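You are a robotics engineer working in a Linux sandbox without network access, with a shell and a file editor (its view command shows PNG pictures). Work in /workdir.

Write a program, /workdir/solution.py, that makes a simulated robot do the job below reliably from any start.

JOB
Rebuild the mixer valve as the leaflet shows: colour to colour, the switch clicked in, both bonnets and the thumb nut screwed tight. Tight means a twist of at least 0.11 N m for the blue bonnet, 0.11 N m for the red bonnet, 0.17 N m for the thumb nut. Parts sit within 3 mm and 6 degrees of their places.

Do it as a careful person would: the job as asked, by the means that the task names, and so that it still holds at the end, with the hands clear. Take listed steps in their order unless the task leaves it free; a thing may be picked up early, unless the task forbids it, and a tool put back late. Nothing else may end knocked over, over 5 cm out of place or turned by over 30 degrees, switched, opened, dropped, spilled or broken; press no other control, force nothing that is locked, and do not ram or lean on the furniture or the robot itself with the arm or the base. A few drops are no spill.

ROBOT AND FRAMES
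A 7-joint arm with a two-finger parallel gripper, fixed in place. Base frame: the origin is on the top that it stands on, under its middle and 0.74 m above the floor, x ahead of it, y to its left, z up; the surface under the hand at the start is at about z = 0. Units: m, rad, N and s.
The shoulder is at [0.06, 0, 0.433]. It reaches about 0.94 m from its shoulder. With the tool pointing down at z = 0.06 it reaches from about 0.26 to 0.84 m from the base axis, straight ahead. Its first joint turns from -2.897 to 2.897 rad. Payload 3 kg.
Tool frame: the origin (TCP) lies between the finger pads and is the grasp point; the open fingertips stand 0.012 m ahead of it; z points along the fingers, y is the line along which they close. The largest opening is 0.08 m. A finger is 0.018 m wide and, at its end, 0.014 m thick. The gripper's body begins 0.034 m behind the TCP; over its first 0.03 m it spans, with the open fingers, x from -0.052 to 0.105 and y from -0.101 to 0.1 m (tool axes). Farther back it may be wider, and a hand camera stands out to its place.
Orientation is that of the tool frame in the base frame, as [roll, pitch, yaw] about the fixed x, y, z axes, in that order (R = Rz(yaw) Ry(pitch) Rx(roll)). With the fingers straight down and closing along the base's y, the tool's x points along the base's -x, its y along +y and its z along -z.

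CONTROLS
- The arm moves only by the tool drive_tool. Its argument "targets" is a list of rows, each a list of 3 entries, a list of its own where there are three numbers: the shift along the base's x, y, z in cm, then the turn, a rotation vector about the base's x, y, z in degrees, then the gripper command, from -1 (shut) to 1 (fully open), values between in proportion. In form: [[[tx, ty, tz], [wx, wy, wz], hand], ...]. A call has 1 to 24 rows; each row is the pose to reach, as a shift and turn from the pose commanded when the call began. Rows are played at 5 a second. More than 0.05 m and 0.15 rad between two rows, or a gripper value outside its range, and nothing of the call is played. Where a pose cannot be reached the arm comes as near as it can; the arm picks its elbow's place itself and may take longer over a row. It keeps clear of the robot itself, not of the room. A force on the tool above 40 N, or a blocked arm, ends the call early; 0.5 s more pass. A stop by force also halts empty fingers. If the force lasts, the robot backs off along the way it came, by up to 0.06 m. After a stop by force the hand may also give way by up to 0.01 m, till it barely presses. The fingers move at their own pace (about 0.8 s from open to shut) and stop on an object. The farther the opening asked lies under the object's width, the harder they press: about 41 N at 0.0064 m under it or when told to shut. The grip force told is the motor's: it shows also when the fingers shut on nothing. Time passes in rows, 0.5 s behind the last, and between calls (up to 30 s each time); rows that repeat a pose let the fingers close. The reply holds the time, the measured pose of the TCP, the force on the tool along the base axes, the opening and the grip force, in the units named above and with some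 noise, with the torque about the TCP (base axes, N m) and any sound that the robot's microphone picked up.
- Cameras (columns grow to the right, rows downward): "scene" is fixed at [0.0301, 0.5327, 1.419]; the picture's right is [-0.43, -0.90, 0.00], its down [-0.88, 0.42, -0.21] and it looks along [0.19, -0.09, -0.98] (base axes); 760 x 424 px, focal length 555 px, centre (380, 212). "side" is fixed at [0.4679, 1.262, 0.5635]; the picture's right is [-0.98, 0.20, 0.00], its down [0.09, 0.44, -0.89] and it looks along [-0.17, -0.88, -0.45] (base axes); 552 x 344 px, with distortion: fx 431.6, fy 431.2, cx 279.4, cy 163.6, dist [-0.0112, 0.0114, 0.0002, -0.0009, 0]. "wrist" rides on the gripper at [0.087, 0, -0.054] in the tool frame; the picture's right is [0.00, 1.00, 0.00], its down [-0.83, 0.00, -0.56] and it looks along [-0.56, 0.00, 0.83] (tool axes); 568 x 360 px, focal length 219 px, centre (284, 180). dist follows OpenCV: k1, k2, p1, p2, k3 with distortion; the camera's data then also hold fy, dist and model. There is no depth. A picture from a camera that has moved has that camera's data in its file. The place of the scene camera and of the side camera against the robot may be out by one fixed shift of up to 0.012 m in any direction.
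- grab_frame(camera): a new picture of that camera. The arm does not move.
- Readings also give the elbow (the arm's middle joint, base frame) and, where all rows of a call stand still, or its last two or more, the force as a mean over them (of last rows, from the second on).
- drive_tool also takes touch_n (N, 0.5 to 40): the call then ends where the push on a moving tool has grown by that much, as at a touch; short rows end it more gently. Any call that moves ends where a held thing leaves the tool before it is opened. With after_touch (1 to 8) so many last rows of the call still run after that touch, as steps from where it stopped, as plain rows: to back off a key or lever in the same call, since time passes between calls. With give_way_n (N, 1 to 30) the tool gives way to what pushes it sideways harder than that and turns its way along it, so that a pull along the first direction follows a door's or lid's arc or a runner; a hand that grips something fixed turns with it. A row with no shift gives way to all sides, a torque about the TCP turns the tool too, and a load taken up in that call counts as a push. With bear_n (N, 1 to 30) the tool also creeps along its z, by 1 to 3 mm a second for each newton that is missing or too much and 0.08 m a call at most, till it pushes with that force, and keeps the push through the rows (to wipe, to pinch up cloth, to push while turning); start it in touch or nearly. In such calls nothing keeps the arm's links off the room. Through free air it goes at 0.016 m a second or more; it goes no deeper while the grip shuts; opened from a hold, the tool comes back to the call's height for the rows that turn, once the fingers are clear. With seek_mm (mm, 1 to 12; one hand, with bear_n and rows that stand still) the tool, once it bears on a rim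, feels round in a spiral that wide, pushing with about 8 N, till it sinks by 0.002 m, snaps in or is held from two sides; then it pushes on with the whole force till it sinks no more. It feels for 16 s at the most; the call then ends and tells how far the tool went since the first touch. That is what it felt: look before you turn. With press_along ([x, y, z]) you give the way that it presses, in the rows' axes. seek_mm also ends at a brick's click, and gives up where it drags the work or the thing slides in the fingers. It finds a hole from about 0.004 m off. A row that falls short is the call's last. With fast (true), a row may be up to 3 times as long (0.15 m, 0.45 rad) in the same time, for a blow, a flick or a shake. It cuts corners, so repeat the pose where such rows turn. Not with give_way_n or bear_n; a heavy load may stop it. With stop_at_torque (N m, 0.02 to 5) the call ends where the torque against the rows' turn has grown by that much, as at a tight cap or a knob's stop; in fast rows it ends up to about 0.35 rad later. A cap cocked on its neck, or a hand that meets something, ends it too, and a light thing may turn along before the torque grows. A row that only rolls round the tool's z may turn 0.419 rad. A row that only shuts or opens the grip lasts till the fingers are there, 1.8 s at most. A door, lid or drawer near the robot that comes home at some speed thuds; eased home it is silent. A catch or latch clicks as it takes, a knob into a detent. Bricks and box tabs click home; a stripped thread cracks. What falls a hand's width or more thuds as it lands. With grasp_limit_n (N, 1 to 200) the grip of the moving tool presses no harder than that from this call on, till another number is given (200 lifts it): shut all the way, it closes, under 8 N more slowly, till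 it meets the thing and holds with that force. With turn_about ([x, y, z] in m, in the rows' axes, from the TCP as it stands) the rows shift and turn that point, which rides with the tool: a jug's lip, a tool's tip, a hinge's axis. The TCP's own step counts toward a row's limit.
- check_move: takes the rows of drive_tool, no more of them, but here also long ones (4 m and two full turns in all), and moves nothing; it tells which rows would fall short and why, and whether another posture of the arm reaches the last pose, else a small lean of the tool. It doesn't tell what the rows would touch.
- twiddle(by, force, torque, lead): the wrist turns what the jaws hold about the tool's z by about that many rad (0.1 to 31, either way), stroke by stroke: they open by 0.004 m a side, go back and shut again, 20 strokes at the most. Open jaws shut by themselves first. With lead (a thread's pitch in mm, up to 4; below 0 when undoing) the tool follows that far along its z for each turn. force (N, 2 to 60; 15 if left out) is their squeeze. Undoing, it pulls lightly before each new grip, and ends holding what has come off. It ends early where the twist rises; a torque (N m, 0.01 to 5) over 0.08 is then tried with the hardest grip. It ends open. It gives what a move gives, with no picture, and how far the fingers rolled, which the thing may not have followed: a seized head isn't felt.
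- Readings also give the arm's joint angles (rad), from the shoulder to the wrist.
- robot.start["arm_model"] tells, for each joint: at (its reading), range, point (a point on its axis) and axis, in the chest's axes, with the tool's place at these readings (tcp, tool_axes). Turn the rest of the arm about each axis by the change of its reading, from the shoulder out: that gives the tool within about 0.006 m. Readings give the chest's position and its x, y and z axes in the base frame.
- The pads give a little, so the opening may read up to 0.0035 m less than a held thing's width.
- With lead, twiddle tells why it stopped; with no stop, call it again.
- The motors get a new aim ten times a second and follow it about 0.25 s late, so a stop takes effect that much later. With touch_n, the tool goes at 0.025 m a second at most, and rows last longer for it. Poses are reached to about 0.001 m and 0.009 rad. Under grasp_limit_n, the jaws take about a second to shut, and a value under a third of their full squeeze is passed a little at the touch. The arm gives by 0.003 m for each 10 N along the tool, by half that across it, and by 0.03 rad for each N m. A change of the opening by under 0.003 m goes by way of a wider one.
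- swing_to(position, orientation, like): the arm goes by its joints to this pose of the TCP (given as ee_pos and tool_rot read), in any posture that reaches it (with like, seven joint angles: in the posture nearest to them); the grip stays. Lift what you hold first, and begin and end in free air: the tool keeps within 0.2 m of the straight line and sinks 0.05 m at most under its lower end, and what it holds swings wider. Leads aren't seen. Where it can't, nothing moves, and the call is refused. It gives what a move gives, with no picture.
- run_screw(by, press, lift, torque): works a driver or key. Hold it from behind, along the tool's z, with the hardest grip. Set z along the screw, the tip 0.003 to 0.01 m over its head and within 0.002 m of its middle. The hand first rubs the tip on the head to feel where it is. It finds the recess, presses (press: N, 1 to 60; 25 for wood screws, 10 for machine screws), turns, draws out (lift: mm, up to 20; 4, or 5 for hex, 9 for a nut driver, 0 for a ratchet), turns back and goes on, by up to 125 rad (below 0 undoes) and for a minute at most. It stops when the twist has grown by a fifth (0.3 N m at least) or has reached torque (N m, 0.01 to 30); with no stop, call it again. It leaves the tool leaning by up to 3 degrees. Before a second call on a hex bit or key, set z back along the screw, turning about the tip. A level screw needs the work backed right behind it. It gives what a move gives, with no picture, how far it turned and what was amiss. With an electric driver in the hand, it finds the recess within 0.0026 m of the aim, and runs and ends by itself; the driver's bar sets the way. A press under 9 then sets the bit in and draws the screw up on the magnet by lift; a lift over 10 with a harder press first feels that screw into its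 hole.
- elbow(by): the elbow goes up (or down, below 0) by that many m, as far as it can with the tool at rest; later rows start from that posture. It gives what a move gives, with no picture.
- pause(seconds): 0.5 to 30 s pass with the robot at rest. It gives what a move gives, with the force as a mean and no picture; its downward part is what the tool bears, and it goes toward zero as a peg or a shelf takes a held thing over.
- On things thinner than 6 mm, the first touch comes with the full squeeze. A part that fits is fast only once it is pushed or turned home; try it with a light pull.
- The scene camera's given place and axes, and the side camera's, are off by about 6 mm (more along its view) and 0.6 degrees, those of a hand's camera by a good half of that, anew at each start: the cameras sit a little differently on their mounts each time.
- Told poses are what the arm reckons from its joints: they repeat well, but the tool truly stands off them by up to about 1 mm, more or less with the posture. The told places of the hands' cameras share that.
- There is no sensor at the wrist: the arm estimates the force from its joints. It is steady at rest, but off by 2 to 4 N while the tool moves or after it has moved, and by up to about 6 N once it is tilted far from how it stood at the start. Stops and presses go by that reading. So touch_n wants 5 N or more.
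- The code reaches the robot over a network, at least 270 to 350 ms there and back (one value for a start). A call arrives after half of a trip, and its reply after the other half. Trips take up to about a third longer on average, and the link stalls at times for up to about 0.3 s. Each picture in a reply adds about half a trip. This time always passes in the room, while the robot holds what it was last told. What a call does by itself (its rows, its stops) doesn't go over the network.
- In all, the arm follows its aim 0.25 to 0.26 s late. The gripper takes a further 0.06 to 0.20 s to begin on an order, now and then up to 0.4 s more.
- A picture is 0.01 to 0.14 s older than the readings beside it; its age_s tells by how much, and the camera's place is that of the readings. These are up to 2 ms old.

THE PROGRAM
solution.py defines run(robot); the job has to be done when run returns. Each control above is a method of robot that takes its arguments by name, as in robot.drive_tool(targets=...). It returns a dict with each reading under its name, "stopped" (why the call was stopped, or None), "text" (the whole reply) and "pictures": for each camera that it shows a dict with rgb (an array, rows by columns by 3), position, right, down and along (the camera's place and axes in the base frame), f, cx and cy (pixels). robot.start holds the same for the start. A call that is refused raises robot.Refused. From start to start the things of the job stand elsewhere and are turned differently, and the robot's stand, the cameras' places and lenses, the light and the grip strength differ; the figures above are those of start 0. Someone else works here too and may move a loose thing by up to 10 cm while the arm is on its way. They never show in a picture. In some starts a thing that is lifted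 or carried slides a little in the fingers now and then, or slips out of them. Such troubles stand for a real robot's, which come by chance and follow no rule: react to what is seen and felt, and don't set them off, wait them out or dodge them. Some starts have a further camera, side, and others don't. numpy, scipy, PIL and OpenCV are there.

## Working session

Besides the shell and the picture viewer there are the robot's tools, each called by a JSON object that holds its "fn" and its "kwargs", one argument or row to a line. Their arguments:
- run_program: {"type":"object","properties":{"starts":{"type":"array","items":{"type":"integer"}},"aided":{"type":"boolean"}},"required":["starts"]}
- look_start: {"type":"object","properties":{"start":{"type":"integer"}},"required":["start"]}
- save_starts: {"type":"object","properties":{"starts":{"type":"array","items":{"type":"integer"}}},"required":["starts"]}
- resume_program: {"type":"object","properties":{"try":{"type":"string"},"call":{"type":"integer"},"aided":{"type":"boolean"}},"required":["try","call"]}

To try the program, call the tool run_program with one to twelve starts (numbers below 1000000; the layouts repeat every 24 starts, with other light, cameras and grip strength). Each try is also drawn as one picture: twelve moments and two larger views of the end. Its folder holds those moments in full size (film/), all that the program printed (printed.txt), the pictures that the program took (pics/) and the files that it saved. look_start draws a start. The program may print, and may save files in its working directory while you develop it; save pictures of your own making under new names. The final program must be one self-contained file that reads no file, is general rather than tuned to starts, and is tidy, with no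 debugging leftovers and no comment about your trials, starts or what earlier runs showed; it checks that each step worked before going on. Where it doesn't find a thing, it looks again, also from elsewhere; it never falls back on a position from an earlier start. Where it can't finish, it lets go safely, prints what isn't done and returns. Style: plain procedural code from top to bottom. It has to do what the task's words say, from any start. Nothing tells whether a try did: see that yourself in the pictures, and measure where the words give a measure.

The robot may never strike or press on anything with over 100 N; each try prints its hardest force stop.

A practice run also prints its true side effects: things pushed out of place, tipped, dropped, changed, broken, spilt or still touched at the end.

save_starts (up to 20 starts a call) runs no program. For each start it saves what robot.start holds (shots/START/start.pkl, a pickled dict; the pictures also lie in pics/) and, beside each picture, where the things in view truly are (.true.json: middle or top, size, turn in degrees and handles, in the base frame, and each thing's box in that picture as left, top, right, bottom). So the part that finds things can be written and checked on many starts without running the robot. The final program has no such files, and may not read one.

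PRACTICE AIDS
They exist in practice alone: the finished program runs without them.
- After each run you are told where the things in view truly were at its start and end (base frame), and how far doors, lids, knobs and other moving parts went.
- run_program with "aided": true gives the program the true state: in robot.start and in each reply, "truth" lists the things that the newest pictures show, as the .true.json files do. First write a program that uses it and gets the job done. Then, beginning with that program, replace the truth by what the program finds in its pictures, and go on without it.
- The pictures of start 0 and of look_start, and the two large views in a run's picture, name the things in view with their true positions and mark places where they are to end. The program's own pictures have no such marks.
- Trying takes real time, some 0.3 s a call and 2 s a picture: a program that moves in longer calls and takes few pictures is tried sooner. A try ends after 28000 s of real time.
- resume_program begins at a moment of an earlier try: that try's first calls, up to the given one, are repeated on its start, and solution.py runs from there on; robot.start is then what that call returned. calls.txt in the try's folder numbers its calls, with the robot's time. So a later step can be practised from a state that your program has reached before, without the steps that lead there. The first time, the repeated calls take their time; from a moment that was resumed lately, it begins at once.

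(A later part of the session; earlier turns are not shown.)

```bash
cd /workdir && cat src/3_see.py src/4_room.py
```

```text
# ---------------------------------------------------------------- pictures

MOUNT = np.array([[0, -0.8269, -0.5623, 86.6], [1, 0, 0, 0], [0, -0.5623, 0.8269, -53.6], [0, 0, 0, 1]])
LEVER = 100.0  # turns enter the fits in hundredths of a radian, which moves things about as much as 1 mm


def edge_map(rgb, grain):
    """For each pixel the doubled angle of the edge there, as a vector of length 0 (no edge) to 1 (a clear one)."""
    gx, gy = (cv2.Sobel(rgb, -1, *axis) / 8 for axis in ((1, 0), (0, 1)))
    energy = (gx * gx + gy * gy).sum(2) + (2.5 * grain) ** 2 + (0.09 * rgb.mean(2)) ** 2
    return cv2.GaussianBlur(np.dstack([(gx * gx - gy * gy).sum(2), 2 * (gx * gy).sum(2)]) / energy[..., None], (0, 0), 0.6)


def make_view(picture, on_hand=True):
    told = pose(*np.array(picture["position"]) * 1000)
    told[:3, :3] = Rotation.from_matrix(np.c_[picture["right"], picture["down"], picture["along"]]).as_matrix()
    rgb = cv2.GaussianBlur(np.asarray(picture["rgb"], np.float32), (0, 0), 0.5)
    grain = np.median(np.linalg.norm(rgb[:, 2:] - rgb[:, :-2], axis=2)) / 2
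    return SimpleNamespace(rgb=rgb, edges=edge_map(rgb, grain), unknown=np.ones_like(rgb[..., 0]), grain=grain, on_hand=on_hand,
                           told=told, tool=told @ inverse(MOUNT), width=W.width,
                           f=picture["f"], centre=np.array([picture["cx"], picture["cy"]]) - 0.5)


def look():
    """Take a picture with the hand camera, whose told place is the steadiest measure of the tool's."""
    reply = W.robot.grab_frame(camera="wrist")
    W.view = make_view(reply["pictures"]["wrist"])
    W.tool = W.aim = W.view.tool
    W.bias = 0.6 * W.bias + 0.4 * (W.tool - read_pose(W.reply))[:3, 3]
    W.view.read = read_pose(W.reply)  # DEV
    if hasattr(W.robot, "saw"):  # DEV
        W.robot.saw(W, reply)  # DEV
    return W.view


def camera_of(view):
    return view.told @ W.mount_error if view.on_hand else view.told


def project(view, points, frame=np.eye(4)):
    """Pixels of points that are given in some frame."""
    q = carry(inverse(camera_of(view)) @ frame, points)
    return q[..., :2] / np.maximum(q[..., 2:], 1.0) * view.f + view.centre


def on_level(view, pixels, z):
    camera = camera_of(view)
    pixels = np.atleast_2d(pixels)
    rays = np.c_[(pixels - view.centre) / view.f, np.ones(len(pixels))] @ camera[:3, :3].T
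    return camera[:3, 3] + rays * (z - camera[2, 3]) / np.minimum(rays[:, 2:], -1e-3)


def in_picture(view, pixels, border=3):
    height, width = view.rgb.shape[:2]
    return (pixels >= border).all(-1) & (pixels < np.array([width, height]) - border - 1).all(-1)


def sample(image, pixels, how=cv2.INTER_LINEAR):
    """Image values at a two-dimensional array of pixels; 0 outside."""
    pixels = np.ascontiguousarray(pixels, np.float32)
    return np.concatenate([cv2.remap(image, pixels[i:i + 30000], None, how) for i in range(0, len(pixels), 30000)])


def out_of_sight(view, points, things):
    """Which points of the room are behind the fingers or behind one of the things."""
    eye = camera_of(view)[:3, 3]
    hidden = ~in_picture(view, project(view, points))
    screens = [(thing.shape, thing.pose, 0.12) for thing in things if overlaps(thing, points, eye)]
    for shape, T, skip in screens + [(finger_shape(view.width), view.tool, -0.5)] * view.on_hand:
        back = inverse(T)
        hidden |= hidden_by(shape, carry(back, points), carry(back, eye), skip)
    return hidden


def overlaps(thing, points, eye):
    """Whether a thing may stand between the eye and the points."""
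    lo, hi = bounds(thing)
    share = np.clip((hi[2] - points[:, 2]) / (eye[2] - points[:, 2]), 0, 1)[:, None]
    swept = np.vstack([points, points + (eye - points) * share])
    return bool((swept > lo).any(0).all() and (swept < hi).any(0).all())


def colours(view):
    """Maps from 0 to 1 of how red, blue, pale and bench-green each pixel is."""
    r, g, b = (view.rgb[..., k] for k in range(3))
    top = view.rgb.max(2) + 12
    pale = np.clip((view.rgb.min(2) / top - 0.5) * 6, 0, 1) * np.clip((r / (g + 1) - 0.85) * 10, 0, 1)
    return SimpleNamespace(red=np.clip((r - g) / top * 5 - 1.2, 0, 1), blue=np.clip(((b - r) * 0.5 + (b - g)) / top * 4 - 0.8, 0, 1),
                           pale=pale * np.clip(top / np.percentile(top, 98) * 4 - 1.2, 0, 1),
                           green=np.clip((g - r) / top * 8, 0, 1) * (g > b * 0.9))


# ---------------------------------------------------------------- fitting shapes to edges

def seen_edges(view, shape, T, things, step, screens=()):
    """The edge points of a shape at a pose that a view shows, and the directions across them in the picture."""
    eye = carry(inverse(T), camera_of(view)[:3, 3])
    points, tangents = edges_of(shape, eye, step)
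    keep = ~hidden_by(list(shape) + list(screens), points, eye)
    keep[keep] = ~out_of_sight(view, carry(T, points[keep]), things)
    points, tangents = points[keep], tangents[keep]
    along = unit(project(view, points + tangents * 0.1, T) - project(view, points, T) + 1e-9)
    return points, along[:, ::-1] * [-1, 1]


def contrast_across(view, pixels, normals, reach):
    """Offsets across the edges, and the change of colour at each offset."""
    offsets = np.arange(-reach - 1, reach + 1.01, 0.25)
    line = pixels[:, None] + normals[:, None] * offsets[:, None]
    aside = (normals[:, ::-1] * [-0.8, 0.8])[:, None]
    profile = sum(sample(view.rgb, line + k * aside, cv2.INTER_CUBIC) for k in (-1, 0, 1)) / 3
    return offsets[2:-2], np.linalg.norm(profile[:, 4:] - profile[:, :-4], axis=2)


def find_edges(view, pixels, normals, reach):
    """The nearest clear edge across each pixel, and how sure it is (0 to 1)."""
    offsets, change = contrast_across(view, pixels, normals, reach)
    peaks = change[:, 1:-1] * ((change[:, 1:-1] >= change[:, 2:]) & (change[:, 1:-1] > change[:, :-2]))
    sure = peaks ** 2 / (peaks ** 2 + (4 * view.grain) ** 2)
    best = (sure * peaks ** 0.3 * np.exp(-0.5 * (offsets[1:-1] / reach) ** 2)).argmax(1)
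    rows = np.arange(len(pixels))
    a, b, c = (change[rows, best + k] for k in range(3))
    found = offsets[best + 1] + 0.125 * np.clip((a - c) / np.minimum(a - 2 * b + c, -1e-6), -1, 1)
    return pixels + normals * found[:, None], sure[rows, best]


def fit(views, shape, place, spread, things, reaches=(3, 2, 1.3, 1), step=1.5, screens=(), first=None):
    """Adjust numbers, each about 0 within its spread, till place(numbers, view) lays the shape on the edges.

    Returns the numbers and the share of the shape's outline that the pictures bear out.
    """
    x = np.zeros(len(spread)) if first is None else np.array(first, float)
    prior, match = np.diag(0.6 / np.square(spread)), 0.0
    for reach in reaches:
        found = []
        for view in views:
            points, normals = seen_edges(view, shape, place(x, view), things, step, screens)
            if len(points) > 5:
                found.append((view, points, normals, *find_edges(view, project(view, points, place(x, view)), normals, reach)))
        if not found:
            return x, 0.0

        def misfit(y):
            return np.concatenate([((project(v, p, place(y, v)) - e) * n).sum(1) for v, p, n, e, _ in found])

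        sure = np.concatenate([f[4] for f in found])
        error = misfit(x)
        J = np.stack([(misfit(x + 0.01 * e) - error) / 0.01 for e in np.eye(len(x))], 1)
        for _ in range(3):
            weight = sure / (1 + (error / (0.35 * reach)) ** 2)
            change = -np.linalg.solve(J.T @ (J * weight[:, None]) + prior, J.T @ (weight * error) + prior @ x)
            x, error = x + change, error + J @ change
        match = float(np.mean(sure * np.exp(-0.5 * (error / 0.6) ** 2)))
    return x, match


def nudge(x, which):
    """The small motion whose numbers (0 to 2 shifts, 3 to 5 turns) are those named in which."""
    six = np.zeros(6)
    six[list(which)] = x
    return motion(six / [1, 1, 1, LEVER, LEVER, LEVER])


# ---------------------------------------------------------------- finding the valve and the leaflet

def spot_valve(view, around, half):
    """The best place for the body's four coloured rings in a picture, and a score from 0 to 1."""
    cell = 2.0
    ticks = np.arange(-half, half, cell)
    grid = np.stack(np.meshgrid(ticks + around[0], ticks + around[1], [DECK + 3]), -1)[:, :, 0]
    pixels, tint = project(view, grid), colours(view)
    r = np.hypot(*np.mgrid[-11:12, -11:12]) * cell
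    maps = {}
    for colour, (part, inner, outer) in itertools.product(("red", "blue"), (("ring", 8, 14), ("neck", 14, 19))):
        band, core = (r >= inner) & (r <= outer), r < inner - 3
        maps[colour, part] = cv2.filter2D(sample(getattr(tint, colour), pixels), -1, band / band.sum() - 0.3 * core / core.sum())
    pale = cv2.blur(sample(tint.pale, pixels), (5, 5))
    ring = maps["red", "ring"]
    rows, columns = np.nonzero((ring > 0.15) & (ring > cv2.dilate(ring, np.ones((7, 7))) - 0.15))
    if not len(rows):
        return np.eye(4), 0.0
    yaws = np.radians(np.arange(0, 360, 1.5))
    c, s = np.cos(yaws), np.sin(yaws)

    def at(image, x, y):
        dx, dy = (x - RING["red"][0]) / cell, y / cell
        return np.maximum(sample(image, np.stack([columns[:, None] + c * dx - s * dy, rows[:, None] + s * dx + c * dy], -1)), 0)

    score = np.mean([at(pale, x, y) for x, y in ((20, -100), (20, -115), (0, -27), (25, -27), (-22, -73))], 0) + 0.05
    for colour in RING:
        score = score * at(maps[colour, "ring"], *RING[colour]) * at(maps[colour, "neck"], *NECK[colour])
    i, k = np.unravel_index(score.argmax(), score.shape)
    return pose(*grid[rows[i], columns[i], :2], DECK, yaws[k]) @ pose(-RING["red"][0]), float(score.max() ** 0.2)


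def leaflet_pose(x, y, yaw):
    return pose(x, y, 0, yaw) @ motion([0, 0, 0, -LEAFLET_LEAN, 0, 0])


def spot_leaflet(views):
    """The place at which the leaflet's rim is palest against what lies round it."""
    across, up = np.linspace(-1, 1, 9) * (LEAFLET_HALF - 20), np.linspace(20, LEAFLET_HEIGHT - 20, 6)
    rim = np.array([(x, 0, z) for x in across for z in (0, LEAFLET_HEIGHT)] + [(k * LEAFLET_HALF, 0, z) for k in (-1, 1) for z in up])
    outward = np.array([(0, 0, k) for _ in across for k in (-1, 1)] + [(k, 0, 0) for k in (-1, 1) for _ in up])
    pales = [cv2.blur(colours(view).pale, (3, 3)) for view in views]
    best, score = np.r_[W.valve.pose[:2, 3], yaw_of(W.valve.pose)], 0.0
    for half, cell, half_turn, turn in ((420, 24, 1.0, 0.1), (36, 8, 0.15, 0.03), (10, 2.5, 0.04, 0.01)):
        ticks = np.arange(-half, half + 1, cell)
        shifts = np.stack(np.meshgrid(ticks + best[0], ticks + best[1], [0]), -1).reshape(-1, 1, 3)
        found = []
        for yaw in best[2] + np.arange(-half_turn, half_turn + 1e-6, turn):
            inside, outside = (carry(leaflet_pose(0, 0, yaw), rim + k * outward * cell * 1.2) + shifts for k in (-1, 1))
            total = 0
            for view, pale in zip(views, pales):
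                a, b = project(view, inside), project(view, outside)
                total = total + ((sample(pale, a) - sample(pale, b)) * in_picture(view, a) * in_picture(view, b)).mean(1)
            found.append((total.max() / len(views), *shifts[total.argmax(), 0, :2], yaw))
        score, *best = max(found)
    return leaflet_pose(*best), score


def aim(point, yaw, lean, distance, ray=(0.0, -0.15)):
    """The tool pose from which the hand camera has a point at that distance, along a ray of its picture."""
    T = hand_pose((0, 0, 0), yaw, lean)
    return shifted(T, point - carry(T @ MOUNT, unit(np.r_[ray, 1]) * distance))


def look_from(choices):
    """Take a picture from the first of the poses that the arm can get to."""
    Q, reached = postures(choices)
    free = clearance(choices, Q, hand_points(W.opening), all_things()) > 15
    for T, q in zip(np.array(choices)[reached & free], Q[reached & free]):
        try:
            travel(T, q)
        except NoWay:
            continue
        return look()
    raise NoWay("no place to look from")


def place_leaflet(views):
    T, score = spot_leaflet(views)
    if score < 0.06:
        return False
    behind = carry(inverse(W.valve.pose) @ T, skin(LEAFLET, 1e4))[:, 1].max() + 30
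    W.leaflet = make_thing("leaflet", LEAFLET, T, 6)
    W.fixtures = [W.valve, W.leaflet, make_thing("wall", [box(-900, 900, behind, behind + 300, -90, 900)], W.valve.pose, 5)]
    return True


def bench_tint(view):
    logs = np.log(view.rgb[colours(view).green > 0.7] + 4)
    return np.median(logs[:, [0, 2]] - logs[:, 1:2], 0)


def find_valve():
    """Find the body roughly, in the start's pictures or else by looking round from high up."""
    views = [make_view(picture, name == "wrist") for name, picture in W.robot.start["pictures"].items()]
    for heading in (0.0, 0.8, -0.8, 1.6, -1.6):
        T, score = max((spot_valve(view, (400, 0), 750) for view in views), key=lambda found: found[1])
        if score > 0.25:
            W.valve = make_thing("valve", VALVE, T)
            W.fixtures = [W.valve]
            place_leaflet(views)
            return views
        above = W.shoulder * [1, 1, 0] + carry(pose(yaw=heading), [420, 0, 400])
        views = [look_from([hand_pose(above, heading + np.pi, 0.4)]),
                 make_view(W.robot.grab_frame(camera="scene")["pictures"]["scene"], False)]
    raise Trouble("the valve body is not to be seen")


def measure_valve(earlier):
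    """Look at the body from all round, to learn its exact place and how the hand camera truly sits."""
    middle, facing = carry(W.valve.pose, [0, -60, 0]), yaw_of(W.valve.pose) - np.pi / 2
    views = [look_from([aim(middle, facing + turn, 0.1, 330, (0, -0.45)) for turn in (0, 0.5, -0.5, 1, -1)])]
    T, score = spot_valve(views[0], middle, 160)
    if score < 0.2:
        raise Trouble("the valve body is not to be seen from above")
    W.valve.pose, middle = T, carry(T, [0, -60, 0])
    W.bench_tint = bench_tint(views[0])
    if not place_leaflet(views + earlier[:1]):
        raise Trouble("the leaflet is not to be seen")
    for turn, lean, distance, ray in ((-1.6, 0, 185, (0.3, -0.2)), (-1.2, 0.5, 190, (-0.25, -0.1)), (0, 0, 180, (-0.3, -0.2)),
                                      (1.5, 0, 175, (0, -0.1)), (2.1, 0.45, 200, (0.2, 0)), (3.0, 0, 185, (0.1, -0.3))):
        yaw = bearing(middle) + np.pi + turn
        views.append(look_from([aim(middle, yaw, lean * k, distance + more, ray) for k, more in ((1, 0), (1, 30), (0.5, 50), (0, 90))]))
    calibrate(views[1:])
    return views


def calibrate(views):
    """Settle the body's pose and the camera's mounting together, on pictures from different sides."""
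    def place(x, view):
        camera = camera_of(view)
        return camera @ inverse(nudge(x[4:], range(6))) @ inverse(camera) @ W.valve.pose @ nudge(x[:4], (0, 1, 2, 5))

    marks = np.array([(*at, 3) for at in (*RING.values(), *NECK.values())])
    spotted = [project(view, marks, spot_valve(view, carry(W.valve.pose, [0, -60, 0]), 130)[0]) for view in views]
    spread = np.array([10, 10, 1, 5, 3, 3, 5, 0.5, 0.5, 0.5])
    first = least_squares(lambda x: np.r_[np.ravel([project(v, marks, place(x, v)) for v in views]) - np.ravel(spotted), x / spread],
                          np.zeros(10), loss="soft_l1").x
    x, match = fit(views, VALVE_MARKS + VALVE_BLOCK, place, spread, [], (3, 2, 1.5, 1, 1), 2.0, VALVE_STUD, first)
    W.valve.pose = W.valve.pose @ nudge(x[:4], (0, 1, 2, 5))
    W.mount_error = W.mount_error @ nudge(x[4:], range(6))
    dev("valve", W.valve.pose[:3, 3].round(2), np.degrees(yaw_of(W.valve.pose)).round(2), first[4:].round(2), x[4:].round(2), match)
    if match < 0.25:
        raise Trouble("the valve body does not fit its pictures")
```

```bash
cd /workdir && cat src/5_survey.py src/6_grasp.py
```

```text
# ---------------------------------------------------------------- finding the parts

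def behind_leaflet(points, margin):
    x, y, _ = carry(inverse(W.leaflet.pose), points).T
    return (np.abs(x) < LEAFLET_HALF + margin) & (y > -margin)


def bench_cells(around, half_x, half_y, step):
    """Points of the bench, in a box along the valve's axes, at which a part may stand within reach."""
    grid = np.stack(np.meshgrid(np.arange(-half_x, half_x + 1, step), np.arange(-half_y, half_y + 1, step), [10]), -1)
    cells = carry(pose(*around[:2], 0, yaw_of(W.valve.pose)), grid.reshape(-1, 3))
    taken = behind_leaflet(cells, 13)
    for thing in W.stand[:1] + W.fixtures:
        taken |= distance_to(thing.shape, carry(inverse(thing.pose), cells)) < 7
    return cells[~taken & (span(cells) < 900)]


def worth(view, cells):
    """How well a view shows the cells, from 0 to 1."""
    camera = camera_of(view)
    depth = np.maximum(carry(inverse(camera), cells)[:, 2], 1)
    value = np.clip(view.f / depth * 3 - 1.3, 0, 1) * np.clip(unit(camera[:3, 3] - cells)[:, 2] * 5 - 2.4, 0, 1)
    value *= in_picture(view, project(view, cells), 18)
    value[value > 0] *= ~out_of_sight(view, cells[value > 0], W.stand + W.fixtures)
    return value


def survey(cells, times=2.0, distances=(280,), most=10):
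    """Take pictures that together show each cell well, so many times over."""
    spots = [cells[0]]
    while (gaps := np.linalg.norm(cells[:, None] - spots, axis=2).min(1)).max() > 105:
        spots.append(cells[gaps.argmax()])
    T = np.array([aim(spot, bearing(spot) + np.pi + turn, lean, distance) for spot in spots + [cells.mean(0)] for distance in distances
                  for turn in (-1.6, -0.8, 0, 0.8, 1.6, 2.4, 3.2) for lean in (0.1, 0.55)])
    Q, reached = postures(T)
    T, Q = T[reached], Q[reached]
    free = clearance(T, Q, hand_points(W.opening), all_things()) > 25
    free &= T[:, 2, 3] > 80
    T, Q = T[free], Q[free]
    shown = np.array([worth(SimpleNamespace(**{**vars(W.view), "tool": t, "told": t @ MOUNT}), cells) for t in T])
    wanted, chosen = np.full(len(cells), times), []
    while len(T) and len(chosen) < most:
        gain = np.minimum(shown, wanted) @ (0.3 + (wanted > times - 0.5))
        if gain.max() < 0.006 * len(cells) + 0.1:
            break
        chosen.append(gain.argmax())
        wanted = np.maximum(wanted - shown[chosen[-1]], 0)
        shown[np.linalg.norm((T @ MOUNT)[:, :3, 3] - (T[chosen[-1]] @ MOUNT)[:3, 3], axis=1) < 70] *= 0.1
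    views = []
    while chosen:
        k = chosen.pop(np.abs((Q[chosen] - W.joints) * [2, 2, 1, 1, 1, 1, 1]).sum(1).argmin())
        try:
            travel(T[k], Q[k])
        except NoWay:
            continue
        views.append(look())
    return views


def busy_places(views, cells, most):
    """The places above the bench at which all the pictures show something, the clearest first."""
    levels = np.array([cells * [1, 1, 0] + UP * z for z in (8, 17, 29)])
    total, weights = np.zeros(levels.shape[:2]), np.full(levels.shape[:2], 0.15)
    for view in views:
        busy = np.maximum(np.linalg.norm(view.edges, axis=2), np.maximum(colours(view).red, colours(view).blue) * 0.6)
        busy = cv2.GaussianBlur(busy, (0, 0), 4 * view.f / camera_of(view)[2, 3])
        for k, points in enumerate(levels):
            weight = worth(view, points)
            total[k] += weight * np.log(0.01 + sample(busy, project(view, points)[:, None])[:, 0])
            weights[k] += weight
    score = ((total + 0.15 * np.log(0.01)) / weights).max(0)
    places = []
    while len(places) < most and score.max() > np.log(0.15):
        near = np.linalg.norm(cells - cells[score.argmax()], axis=1)
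        places.append(cells[score.argmax()] * [1, 1, 0])
        score[near < 20] = -9
    return places


def search(views, shape, poses, shifts, things):
    """Of the poses, each moved by each of the shifts, the one whose outline lies best on the pictures' edges."""
    best = (-1.0, poses[0])
    for T in poses:
        total, count = np.zeros(len(shifts)), 8
        for view in views:
            points, normals = seen_edges(view, shape, T, things, 3.0)
            if len(points):
                middle = carry(T, points.mean(0))
                moves = (project(view, middle + shifts) - project(view, middle)).astype(np.float32)
                found = sample(view.edges, project(view, points, T).astype(np.float32) + moves[:, None])
                total += found.reshape(len(shifts), -1) @ np.c_[normals[:, 0] ** 2 - normals[:, 1] ** 2, 2 * normals.prod(1)].ravel()
                count += len(points)
        if total.max() / count > best[0]:
            best = (total.max() / count, shifted(T, shifts[total.argmax()]))
    return best


def outline_score(views, shape, T):
    """How well a shape's outline lies on the pictures' edges; stretches in front of known things count for less."""
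    shares = [sample(view.unknown, project(view, skin(shape, 4), T)[None]).mean() for view in views]
    return search(views, shape, [T], np.zeros((1, 3)), W.fixtures)[0] / (0.35 + 0.65 * np.mean(shares or 1))


def disc_of_shifts(radius, step):
    ticks = np.arange(-int(radius / step), int(radius / step) + 1) * step
    grid = np.stack(np.meshgrid(ticks, ticks, [0]), -1).reshape(-1, 3)
    return grid[np.linalg.norm(grid, axis=1) <= radius]


def pixels_at(view, pixels):
    return sample(view.rgb, np.clip(pixels, 0, np.array(view.rgb.shape[1::-1]) - 1)).reshape(-1, 3) + 4


def rings_round(view, shape, T, inner, outer):
    """Pixels on copies of a shape's outline in a picture, scaled from inner to outer."""
    corners = cv2.convexHull(project(view, skin(shape, 6), T).astype(np.float32))[:, 0]
    return corners.mean(0) + (corners - corners.mean(0)) * np.linspace(inner, outer, 6)[:, None, None]


def tint_of(view, shape, T):
    """A shape's red, blue and brightness against the bench's (logs), how hollow its top looks, and how
    unlike the bench its surroundings are."""
    inside, around = (pixels_at(view, rings_round(view, shape, T, *scales)) for scales in ((0.1, 0.8), (1.5, 2.2)))
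    colour, bench, hollow = np.log(inside.mean(0)), np.log(np.median(around, 0)), 0.0
    if is_round(shape) and stands(T):
        _, _, _, _, top, radius, _ = max(shape, key=lambda solid: solid[4])
        middle, rim = (pixels_at(view, project(view, skin([rod(radius * k, top, top)], 1), T)[None]).mean() for k in (0.2, 0.85))
        hollow = np.log(rim / middle)
    return np.r_[colour[[0, 2]] - colour[1] - W.bench_tint, (colour - bench).mean(), hollow,
                 np.linalg.norm(bench[[0, 2]] - bench[1] - W.bench_tint)]


def doubt(views, name, T):
    """How unlike the named part the pictures look at that pose; under SURE it is taken to be there."""
    _, tint, slack, outline = LOOKS[name]
    shape = shape_of(name)
    off = (np.mean([tint_of(view, shape, T) for view in views], 0) - (*tint, 0.03)) / (*slack, 0.05)
    if not stands(T):  # other faces of it are in the light
        off *= (0.6, 0.6, 0.5, 0, 1)
    return off @ off + (10 * max(1 - outline_score(views, shape, T) / outline, 0)) ** 2


def settle(views, shape, T, reaches=(2.5, 1.5, 1), rise=0.4):
    """Fit a part that rests on the bench more exactly."""
    def place(x, view=None):
        return pose(*x[:3]) @ T @ motion(np.r_[0, 0, 0, T[2, :3] * x[3] / LEVER])

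    x, match = fit(views, shape, place, [3, 3, rise, 10], W.fixtures, reaches)
    return place(x), match


def best_views(views, point, most=4):
    values = np.array([worth(view, (point * [1, 1, 0] + UP * 15)[None])[0] for view in views])
    return [views[k] for k in np.argsort(-values)[:most] if values[k] > 0.1]


def mark_contrast(views, name, T):
    """How much paler (a log) the pictures show a part's pale patch than its dark one."""
    contrasts = []
    for view in views:
        eye, levels = carry(inverse(T), camera_of(view)[:3, 3]), []
        for patch in MARKS.get(name, ()):
            points = skin(patch, 1)
            points = points[~hidden_by(shape_of(name), points, eye) & ~out_of_sight(view, carry(T, points), W.fixtures)]
            if len(points):
                levels.append(np.log(pixels_at(view, project(view, points, T)[None]).mean()))
        contrasts += [levels[0] - levels[1]] if len(levels) == 2 else []
    return sum(contrasts) / (len(contrasts) + 0.5)


def search_near(views, shape, place, rest):
    """The best score and pose for a shape that rests in a given way near a place."""
    yaws = np.arange(0, 6.2, 0.26) if lies(rest) else [0] if is_round(shape) else np.arange(0, 3.1, 0.26)
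    shifts = disc_of_shifts(min(np.abs(carry(rest, skin(shape, 1e4))[:, :2]).max(), 20) + 6, 2)
    return search(views[:3], shape, [pose(*place, yaw) @ rest for yaw in yaws], shifts, [])


def search_fallen(views, name, place):
    """The likeliest pose near a place for a part that may have come to rest on any side."""
    shape = shape_of(name)
    found = [search_near(views, shape, place, rest) for rest in rests_of(shape) if rest[2, 2] > -0.5 or name not in EITHER_END_UP]
    poses = [T for score, T in found if score > 0.75 * max(score for score, _ in found) - 0.01]
    poses = [settle(views, shape, T)[0] for T in poses + [turned_round(shape, T) for T in poses if lies(T)]]
    return max(poses, key=lambda T: outline_score(views, shape, T) + 0.3 * mark_contrast(views, name, T))


def blank_out(views, things):
    """Take the fingers and known things out of the pictures' edges, so that no other part is seen in them."""
    for view in views:
        known = np.zeros(view.rgb.shape[:2], np.uint8)
        for shape, T in [(thing.shape, thing.pose) for thing in things] + [(finger_shape(view.width), view.tool)] * view.on_hand:
            for solid in shape:
                points = carry(T, skin([solid], 10))
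                points = points[carry(inverse(camera_of(view)), points)[:, 2] > 20]
                if len(points):
                    cv2.fillConvexPoly(known, cv2.convexHull(project(view, points).round().astype(np.int32)), 1)
        view.unknown = 1 - cv2.dilate(known, np.ones((5, 5), np.uint8)).astype(np.float32)
        view.edges = view.edges * view.unknown[..., None]


def clutter(view, shape, T):
    """The share of a shape's surroundings that a picture shows as neither the bench nor a known thing."""
    ring = rings_round(view, shape, T, 1.3, 2.0)
    logs = np.log(pixels_at(view, ring))
    return np.mean((np.linalg.norm(logs[:, [0, 2]] - logs[:, 1:2] - W.bench_tint, axis=1) > 0.25) * sample(view.unknown, ring).ravel())


def suspicion(views, name, T):
    """Added doubt about a lost part amid clutter, where such an outline was from the start, or where the fingers found nothing."""
    shape = shape_of(name)
    before, now = (outline_score(shown, shape, T) for shown in (best_views(W.first_views, T[:3, 3]), views))
    return (4 * sum(apart(T, tried) < 35 for tried in W.failed) + (7 * max(before, 0) / max(now, 0.1)) ** 2
            + (np.mean([clutter(view, shape, T) for view in views]) / 0.08) ** 2)


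def identify(views, place, names, fallen):
    """Guesses at what stands near a place, or has fallen there: (doubt, part)."""
    near, rough, guesses = best_views(views, place), [], []
    for name in names if near else ():
        T = search_fallen(near, name, place) if fallen else search_near(near, shape_of(name), place, np.eye(4))[1]
        rough.append((doubt(near, name, T), name, T))
    for unlike, name, T in sorted(rough, key=lambda guess: guess[0])[:3]:
        if unlike < 4 * SURE:
            part = make_thing(name, shape_of(name), settle(near, shape_of(name), T)[0])
            if shown := best_views(views, middle_of(part)):
                unlike = doubt(shown, name, part.pose) + 5 * (len(shown) == 1)
                guesses.append((unlike + (suspicion(shown, name, part.pose) if fallen else 0), part))
    return guesses


def touches(thing, point, margin):
    return distance_to(thing.shape, carry(inverse(thing.pose), [point]))[0] < margin


def find_parts(views, cells, wanted, limit=SURE, fallen=False):
    """Find as many as can be found of the wanted parts (a list of names), and add them to the loose ones."""
    guesses = []
    for place in busy_places(views, cells, 90):
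        known = W.loose + [part for unlike, part in guesses if unlike < SURE / 3 and part.name not in SLIGHT]
        if not any(touches(part, place + UP * 13, 7) for part in known):
            guesses += identify(views, place, set(wanted), fallen)
    wanted = list(wanted)
    for unlike, part in sorted(guesses, key=lambda guess: guess[0] + 6 * (guess[1].name in SLIGHT)):
        hull = carry(part.pose, part.hull)
        misplaced = distance_to(VALVE, carry(inverse(W.valve.pose), hull)).min() < -0.5 or behind_leaflet(hull, -6).any()
        if unlike < limit and part.name in wanted and not misplaced and not any(touches(other, middle_of(part), 8) for other in W.loose):
            wanted.remove(part.name)
            part.unlike = unlike
            W.loose.append(part)
    W.guesses = guesses
    return wanted


def open_bench(views, cells):
    """Those of the cells that the pictures show as plain bench, well away from its edges."""
    green, weights = np.zeros(len(cells)), np.full(len(cells), 0.05)
    for view in views:
        weight = worth(view, cells)
        green += weight * sample(colours(view).green, project(view, cells * [1, 1, 0])[:, None])[:, 0]
        weights += weight
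    covered = cells[green / weights < 0.5]
    beyond = covered[(cdist(covered, covered) < 40).sum(1) > 14]
    return cells[(cdist(cells, covered).min(1, initial=99) > 25) & (cdist(cells, beyond).min(1, initial=99) > 90)] * [1, 1, 0]


def find_all_parts(views):
    """Look over the bench for all the parts, again from nearer and farther afield while some are missing."""
    middle, W.loose, W.first_views = carry(W.valve.pose, [0, -70, 0]), [], list(views)
    wanted = [name for name in LOOKS for _ in range(LOOKS[name][0])]
    for half_x, half_y, distance, limit, afresh in ((420, 260, 280, SURE / 2, False), (450, 290, 215, SURE, False),
                                                    (560, 380, 250, SURE, True), (440, 260, 190, 1.7 * SURE, True)):
        if wanted:
            fresh = survey(bench_cells(middle, half_x, half_y, 30), distances=(distance,), most=22 if afresh else 14)
            W.first_views += fresh
            wanted = find_parts(fresh if afresh else W.first_views, bench_cells(middle, half_x, half_y, 4), wanted, limit)
            dev("survey", len(W.first_views), wanted, max((round(p.unlike, 1), p.name) for p in W.loose))
    if wanted:
        raise DeadEnd(f"not to be seen: {', '.join(wanted)}")
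    W.bench = open_bench(W.first_views, bench_cells(middle, 480, 350, 15))
    blank_out(W.first_views, W.loose)


# ---------------------------------------------------------------- choosing grasps

GAP = 5.0  # room beside each open finger on the way down
HOVER = 65.0
LEANS = (-0.54, 0.88)  # how far the hand can lean either way with its fingertips at the bench


def rate_poses(poses, ways, points, things, part=None, swivels=0.0):
    """Tool poses that are come to from HOVER along their ways, each with its room and ease, the easiest first.

    A part that is to be taken there must pass between the fingers, and have room to come out.
    """
    poses, ways = np.array(poses), np.array(ways)
    Q, reached = postures(poses, swivel=swivels)
    index, room, slack = np.flatnonzero(reached), np.full(len(poses), 12.0), np.full(len(poses), 0.25)
    for distance in (0, 12, 28, 45, HOVER):
        if not len(index):
            return []
        T = poses[index]
        T[:, :3, 3] += ways[index] * distance
        Q[index], reached = postures(T, Q[index])
        gaps = clearance(T, Q[index], points, things, 12.0)
        if part is not None:
            lifted = carry(part.pose, part.hull) + ways[index, None] * distance
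            gaps = np.minimum(gaps, room_round(lifted, W.stand + things, enough=12.0) + 8 * (distance < 20))
            gaps = np.minimum(gaps, 4 * room_round(clouds(T, points), [part], enough=6.0) - 8)
        room[index] = np.minimum(room[index], gaps + distance / 30)
        slack[index] = np.minimum(slack[index], np.abs(Q[index, :, None] - W.joint_range).min((1, 2)))
        index = index[reached][np.argsort(-room[index[reached]])[:160]]
    ease = (np.minimum(room, 8) + 3 * np.minimum(room - 4, 0) + 12 * slack - 3 * np.arccos(np.clip(-poses[:, 2, 2], -1, 1))
            - 0.4 * np.abs(Q - W.joints).max(1) - 2 * np.abs(Q[:, 2]))
    return [SimpleNamespace(index=k, pose=poses[k], way=ways[k], room=room[k], ease=ease[k], joints=Q[k])
            for k in index[np.argsort(-ease[index])]]


def upright_grasps(part):
    """Grasps straight from above, with which a standing part can be fitted."""
    height, width = HOLDS[kind_of(part.name)]
    yaws = np.arange(24) * np.pi / 12 if is_round(part.shape) else (0, np.pi)
    poses = [part.pose @ hand_pose((x, 0, height), yaw) for yaw in yaws for x in ((-11, 11) if part.name == "tile" else (0,))]
    plans = rate_poses(poses, [UP] * len(poses), hand_points(width + 2 * GAP), all_things(but=part), part)
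    for plan in plans:
        plan.width, plan.opening, plan.rest = width, width + 2 * GAP, np.eye(4)
    return [plan for plan in plans if plan.room > 4 and plan.ease > 2]


def footing(part):
    """An upright frame under the middle of a resting part, and the part's size along its axes."""
    hull = carry(part.pose, part.hull)
    along = part.pose[:3, 2 if lies(part.pose) else 0]
    frame = pose(*(hull.min(0) + hull.max(0))[:2] / 2, hull[:, 2].min(), np.arctan2(along[1], along[0]))
    return frame, np.ptp(carry(inverse(frame), hull), axis=0)


def off_the_ground(T, part, up=UP):
    """The tool's pose, raised till the fingertips clear what the part rests on."""
    tips = carry(T, [(-9, 0, 12), (9, 0, 12)])
    return shifted(T, up * max(0, (carry(part.pose, part.hull) @ up).min() + 1.8 - (tips @ up).min()))


def slanted_grip(part, frame, size, by_ends, numbers):
    """A grip on a part for numbers from -1 to 1: the tool's pose, its way out, and how poor a hold it is."""
    side, lean, roll, skew, along, aside, depth, steep = numbers[:8]
    yaw, reach = np.pi * (side > 0) + np.pi / 2 * by_ends + 0.5 * skew ** 3, 0 if by_ends else size[0] / 2 - 5
    if is_round(part.shape) and not lies(part.pose):
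        yaw, reach = side * 4, 0
    level = max(min(size[2], HOLDS[kind_of(part.name)][0] + 2) - 7, 11) if stands(part.pose) else size[2] / 2 - 1
    T = frame @ hand_pose((along * reach, 0, level), yaw, lean) @ motion([0, 0, 0, 0.22 * roll ** 3, 0, 0])
    T = off_the_ground(T @ pose(5 * aside * stands(part.pose), 0, -4 - 4 * depth), part)
    poor = 3 * abs(roll) ** 3 + 3 * abs(skew) ** 3 + 1.5 * aside ** 2 + depth ** 2 + (along * reach / 20) ** 2 + by_ends
    return T, unit(UP * (1 + steep) - T[:3, 2] * (1 - steep)), poor


def slanted_grasps(part):
    """Grasps with which to take a part out of an awkward place, bred from random ones."""
    chance, found = np.random.default_rng(1), []
    frame, size = footing(part)
    width = HOLDS[kind_of(part.name)][1] if stands(part.pose) else size[1]
    kinds = [(False, width, 2 * GAP), (True, size[0], 2 * GAP), (False, width, 4.5 * GAP)]
    for by_ends, across, more in kinds[:1 if is_round(part.shape) and not lies(part.pose) else 3]:
        numbers = chance.uniform(-1, 1, (1200, 9))
        for spread in (0.3, 0.2, 0.1, 0.05, 0) * bool(across < 60):
            poses, ways, poor = zip(*(slanted_grip(part, frame, size, by_ends, row) for row in numbers))
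            plans = rate_poses(poses, ways, hand_points(across + more), all_things(but=part), part, numbers[:, 8] ** 3)
            for plan in plans:
                plan.width, plan.opening, plan.rest = across, across + more, resting(part.shape, part.pose)
                plan.ease -= poor[plan.index]
            plans = sorted(plans, key=lambda plan: -plan.ease)[:20]
            if not plans:
                break
            found += plans
            best = numbers[[plan.index for plan in plans]]
            numbers = np.vstack([best, np.clip(chance.normal(np.repeat(best, 7, 0), spread), -1, 1)])
        if any(plan.room > 5.5 for plan in found):
            break
    return sorted((plan for plan in found if plan.room > 1.5), key=lambda plan: -plan.ease)


def tipping_grasps(part):
    """Leaning grasps across a fallen part's middle; leaning the other way turns it a quarter turn toward upright."""
    (frame, size), choices, found = footing(part), [], []
    count = 12 if is_round(part.shape) and not lies(part.pose) else 4
    for k, lean in itertools.product(range(count), LEANS):
        T = frame @ hand_pose((0, 0, size[2] / 2), 2 * np.pi * k / count, lean) @ pose(0, 0, -9)
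        turn = motion([0, 0, 0, *T[:3, 1] * -np.sign(lean) * np.pi / 2])
        if (width := size[1 - k % 2]) < 60:
            choices.append((off_the_ground(off_the_ground(T, part), part, turn[2, :3]), resting(part.shape, turn @ part.pose), width))
    for T, rest, width in choices:
        if rest[2, 2] > max(other[2, 2] for _, other, _ in choices) - 0.5:
            swivels = np.array([0, -0.3, 0.3, -0.7, 0.7])
            for plan in rate_poses([T] * 5, [unit(UP - 2 * T[:3, 2])] * 5, hand_points(width + 2 * GAP), all_things(but=part), part, swivels)[:1]:
                plan.width, plan.opening, plan.rest = width, width + 2 * GAP, rest
                found.append(plan)
    return sorted((plan for plan in found if plan.room > 3), key=lambda plan: -plan.ease)


def useful_grasps(part):
    """Grasps with which a part can be fitted, or stood up if it has fallen."""
    if stands(part.pose):
        return upright_grasps(part)
    if part.name in EITHER_END_UP and not tipping_grasps(part):
        part.pose = turned_round(part.shape, part.pose)
    return tipping_grasps(part)


def any_grasps(part):
    return useful_grasps(part) or slanted_grasps(part)
```

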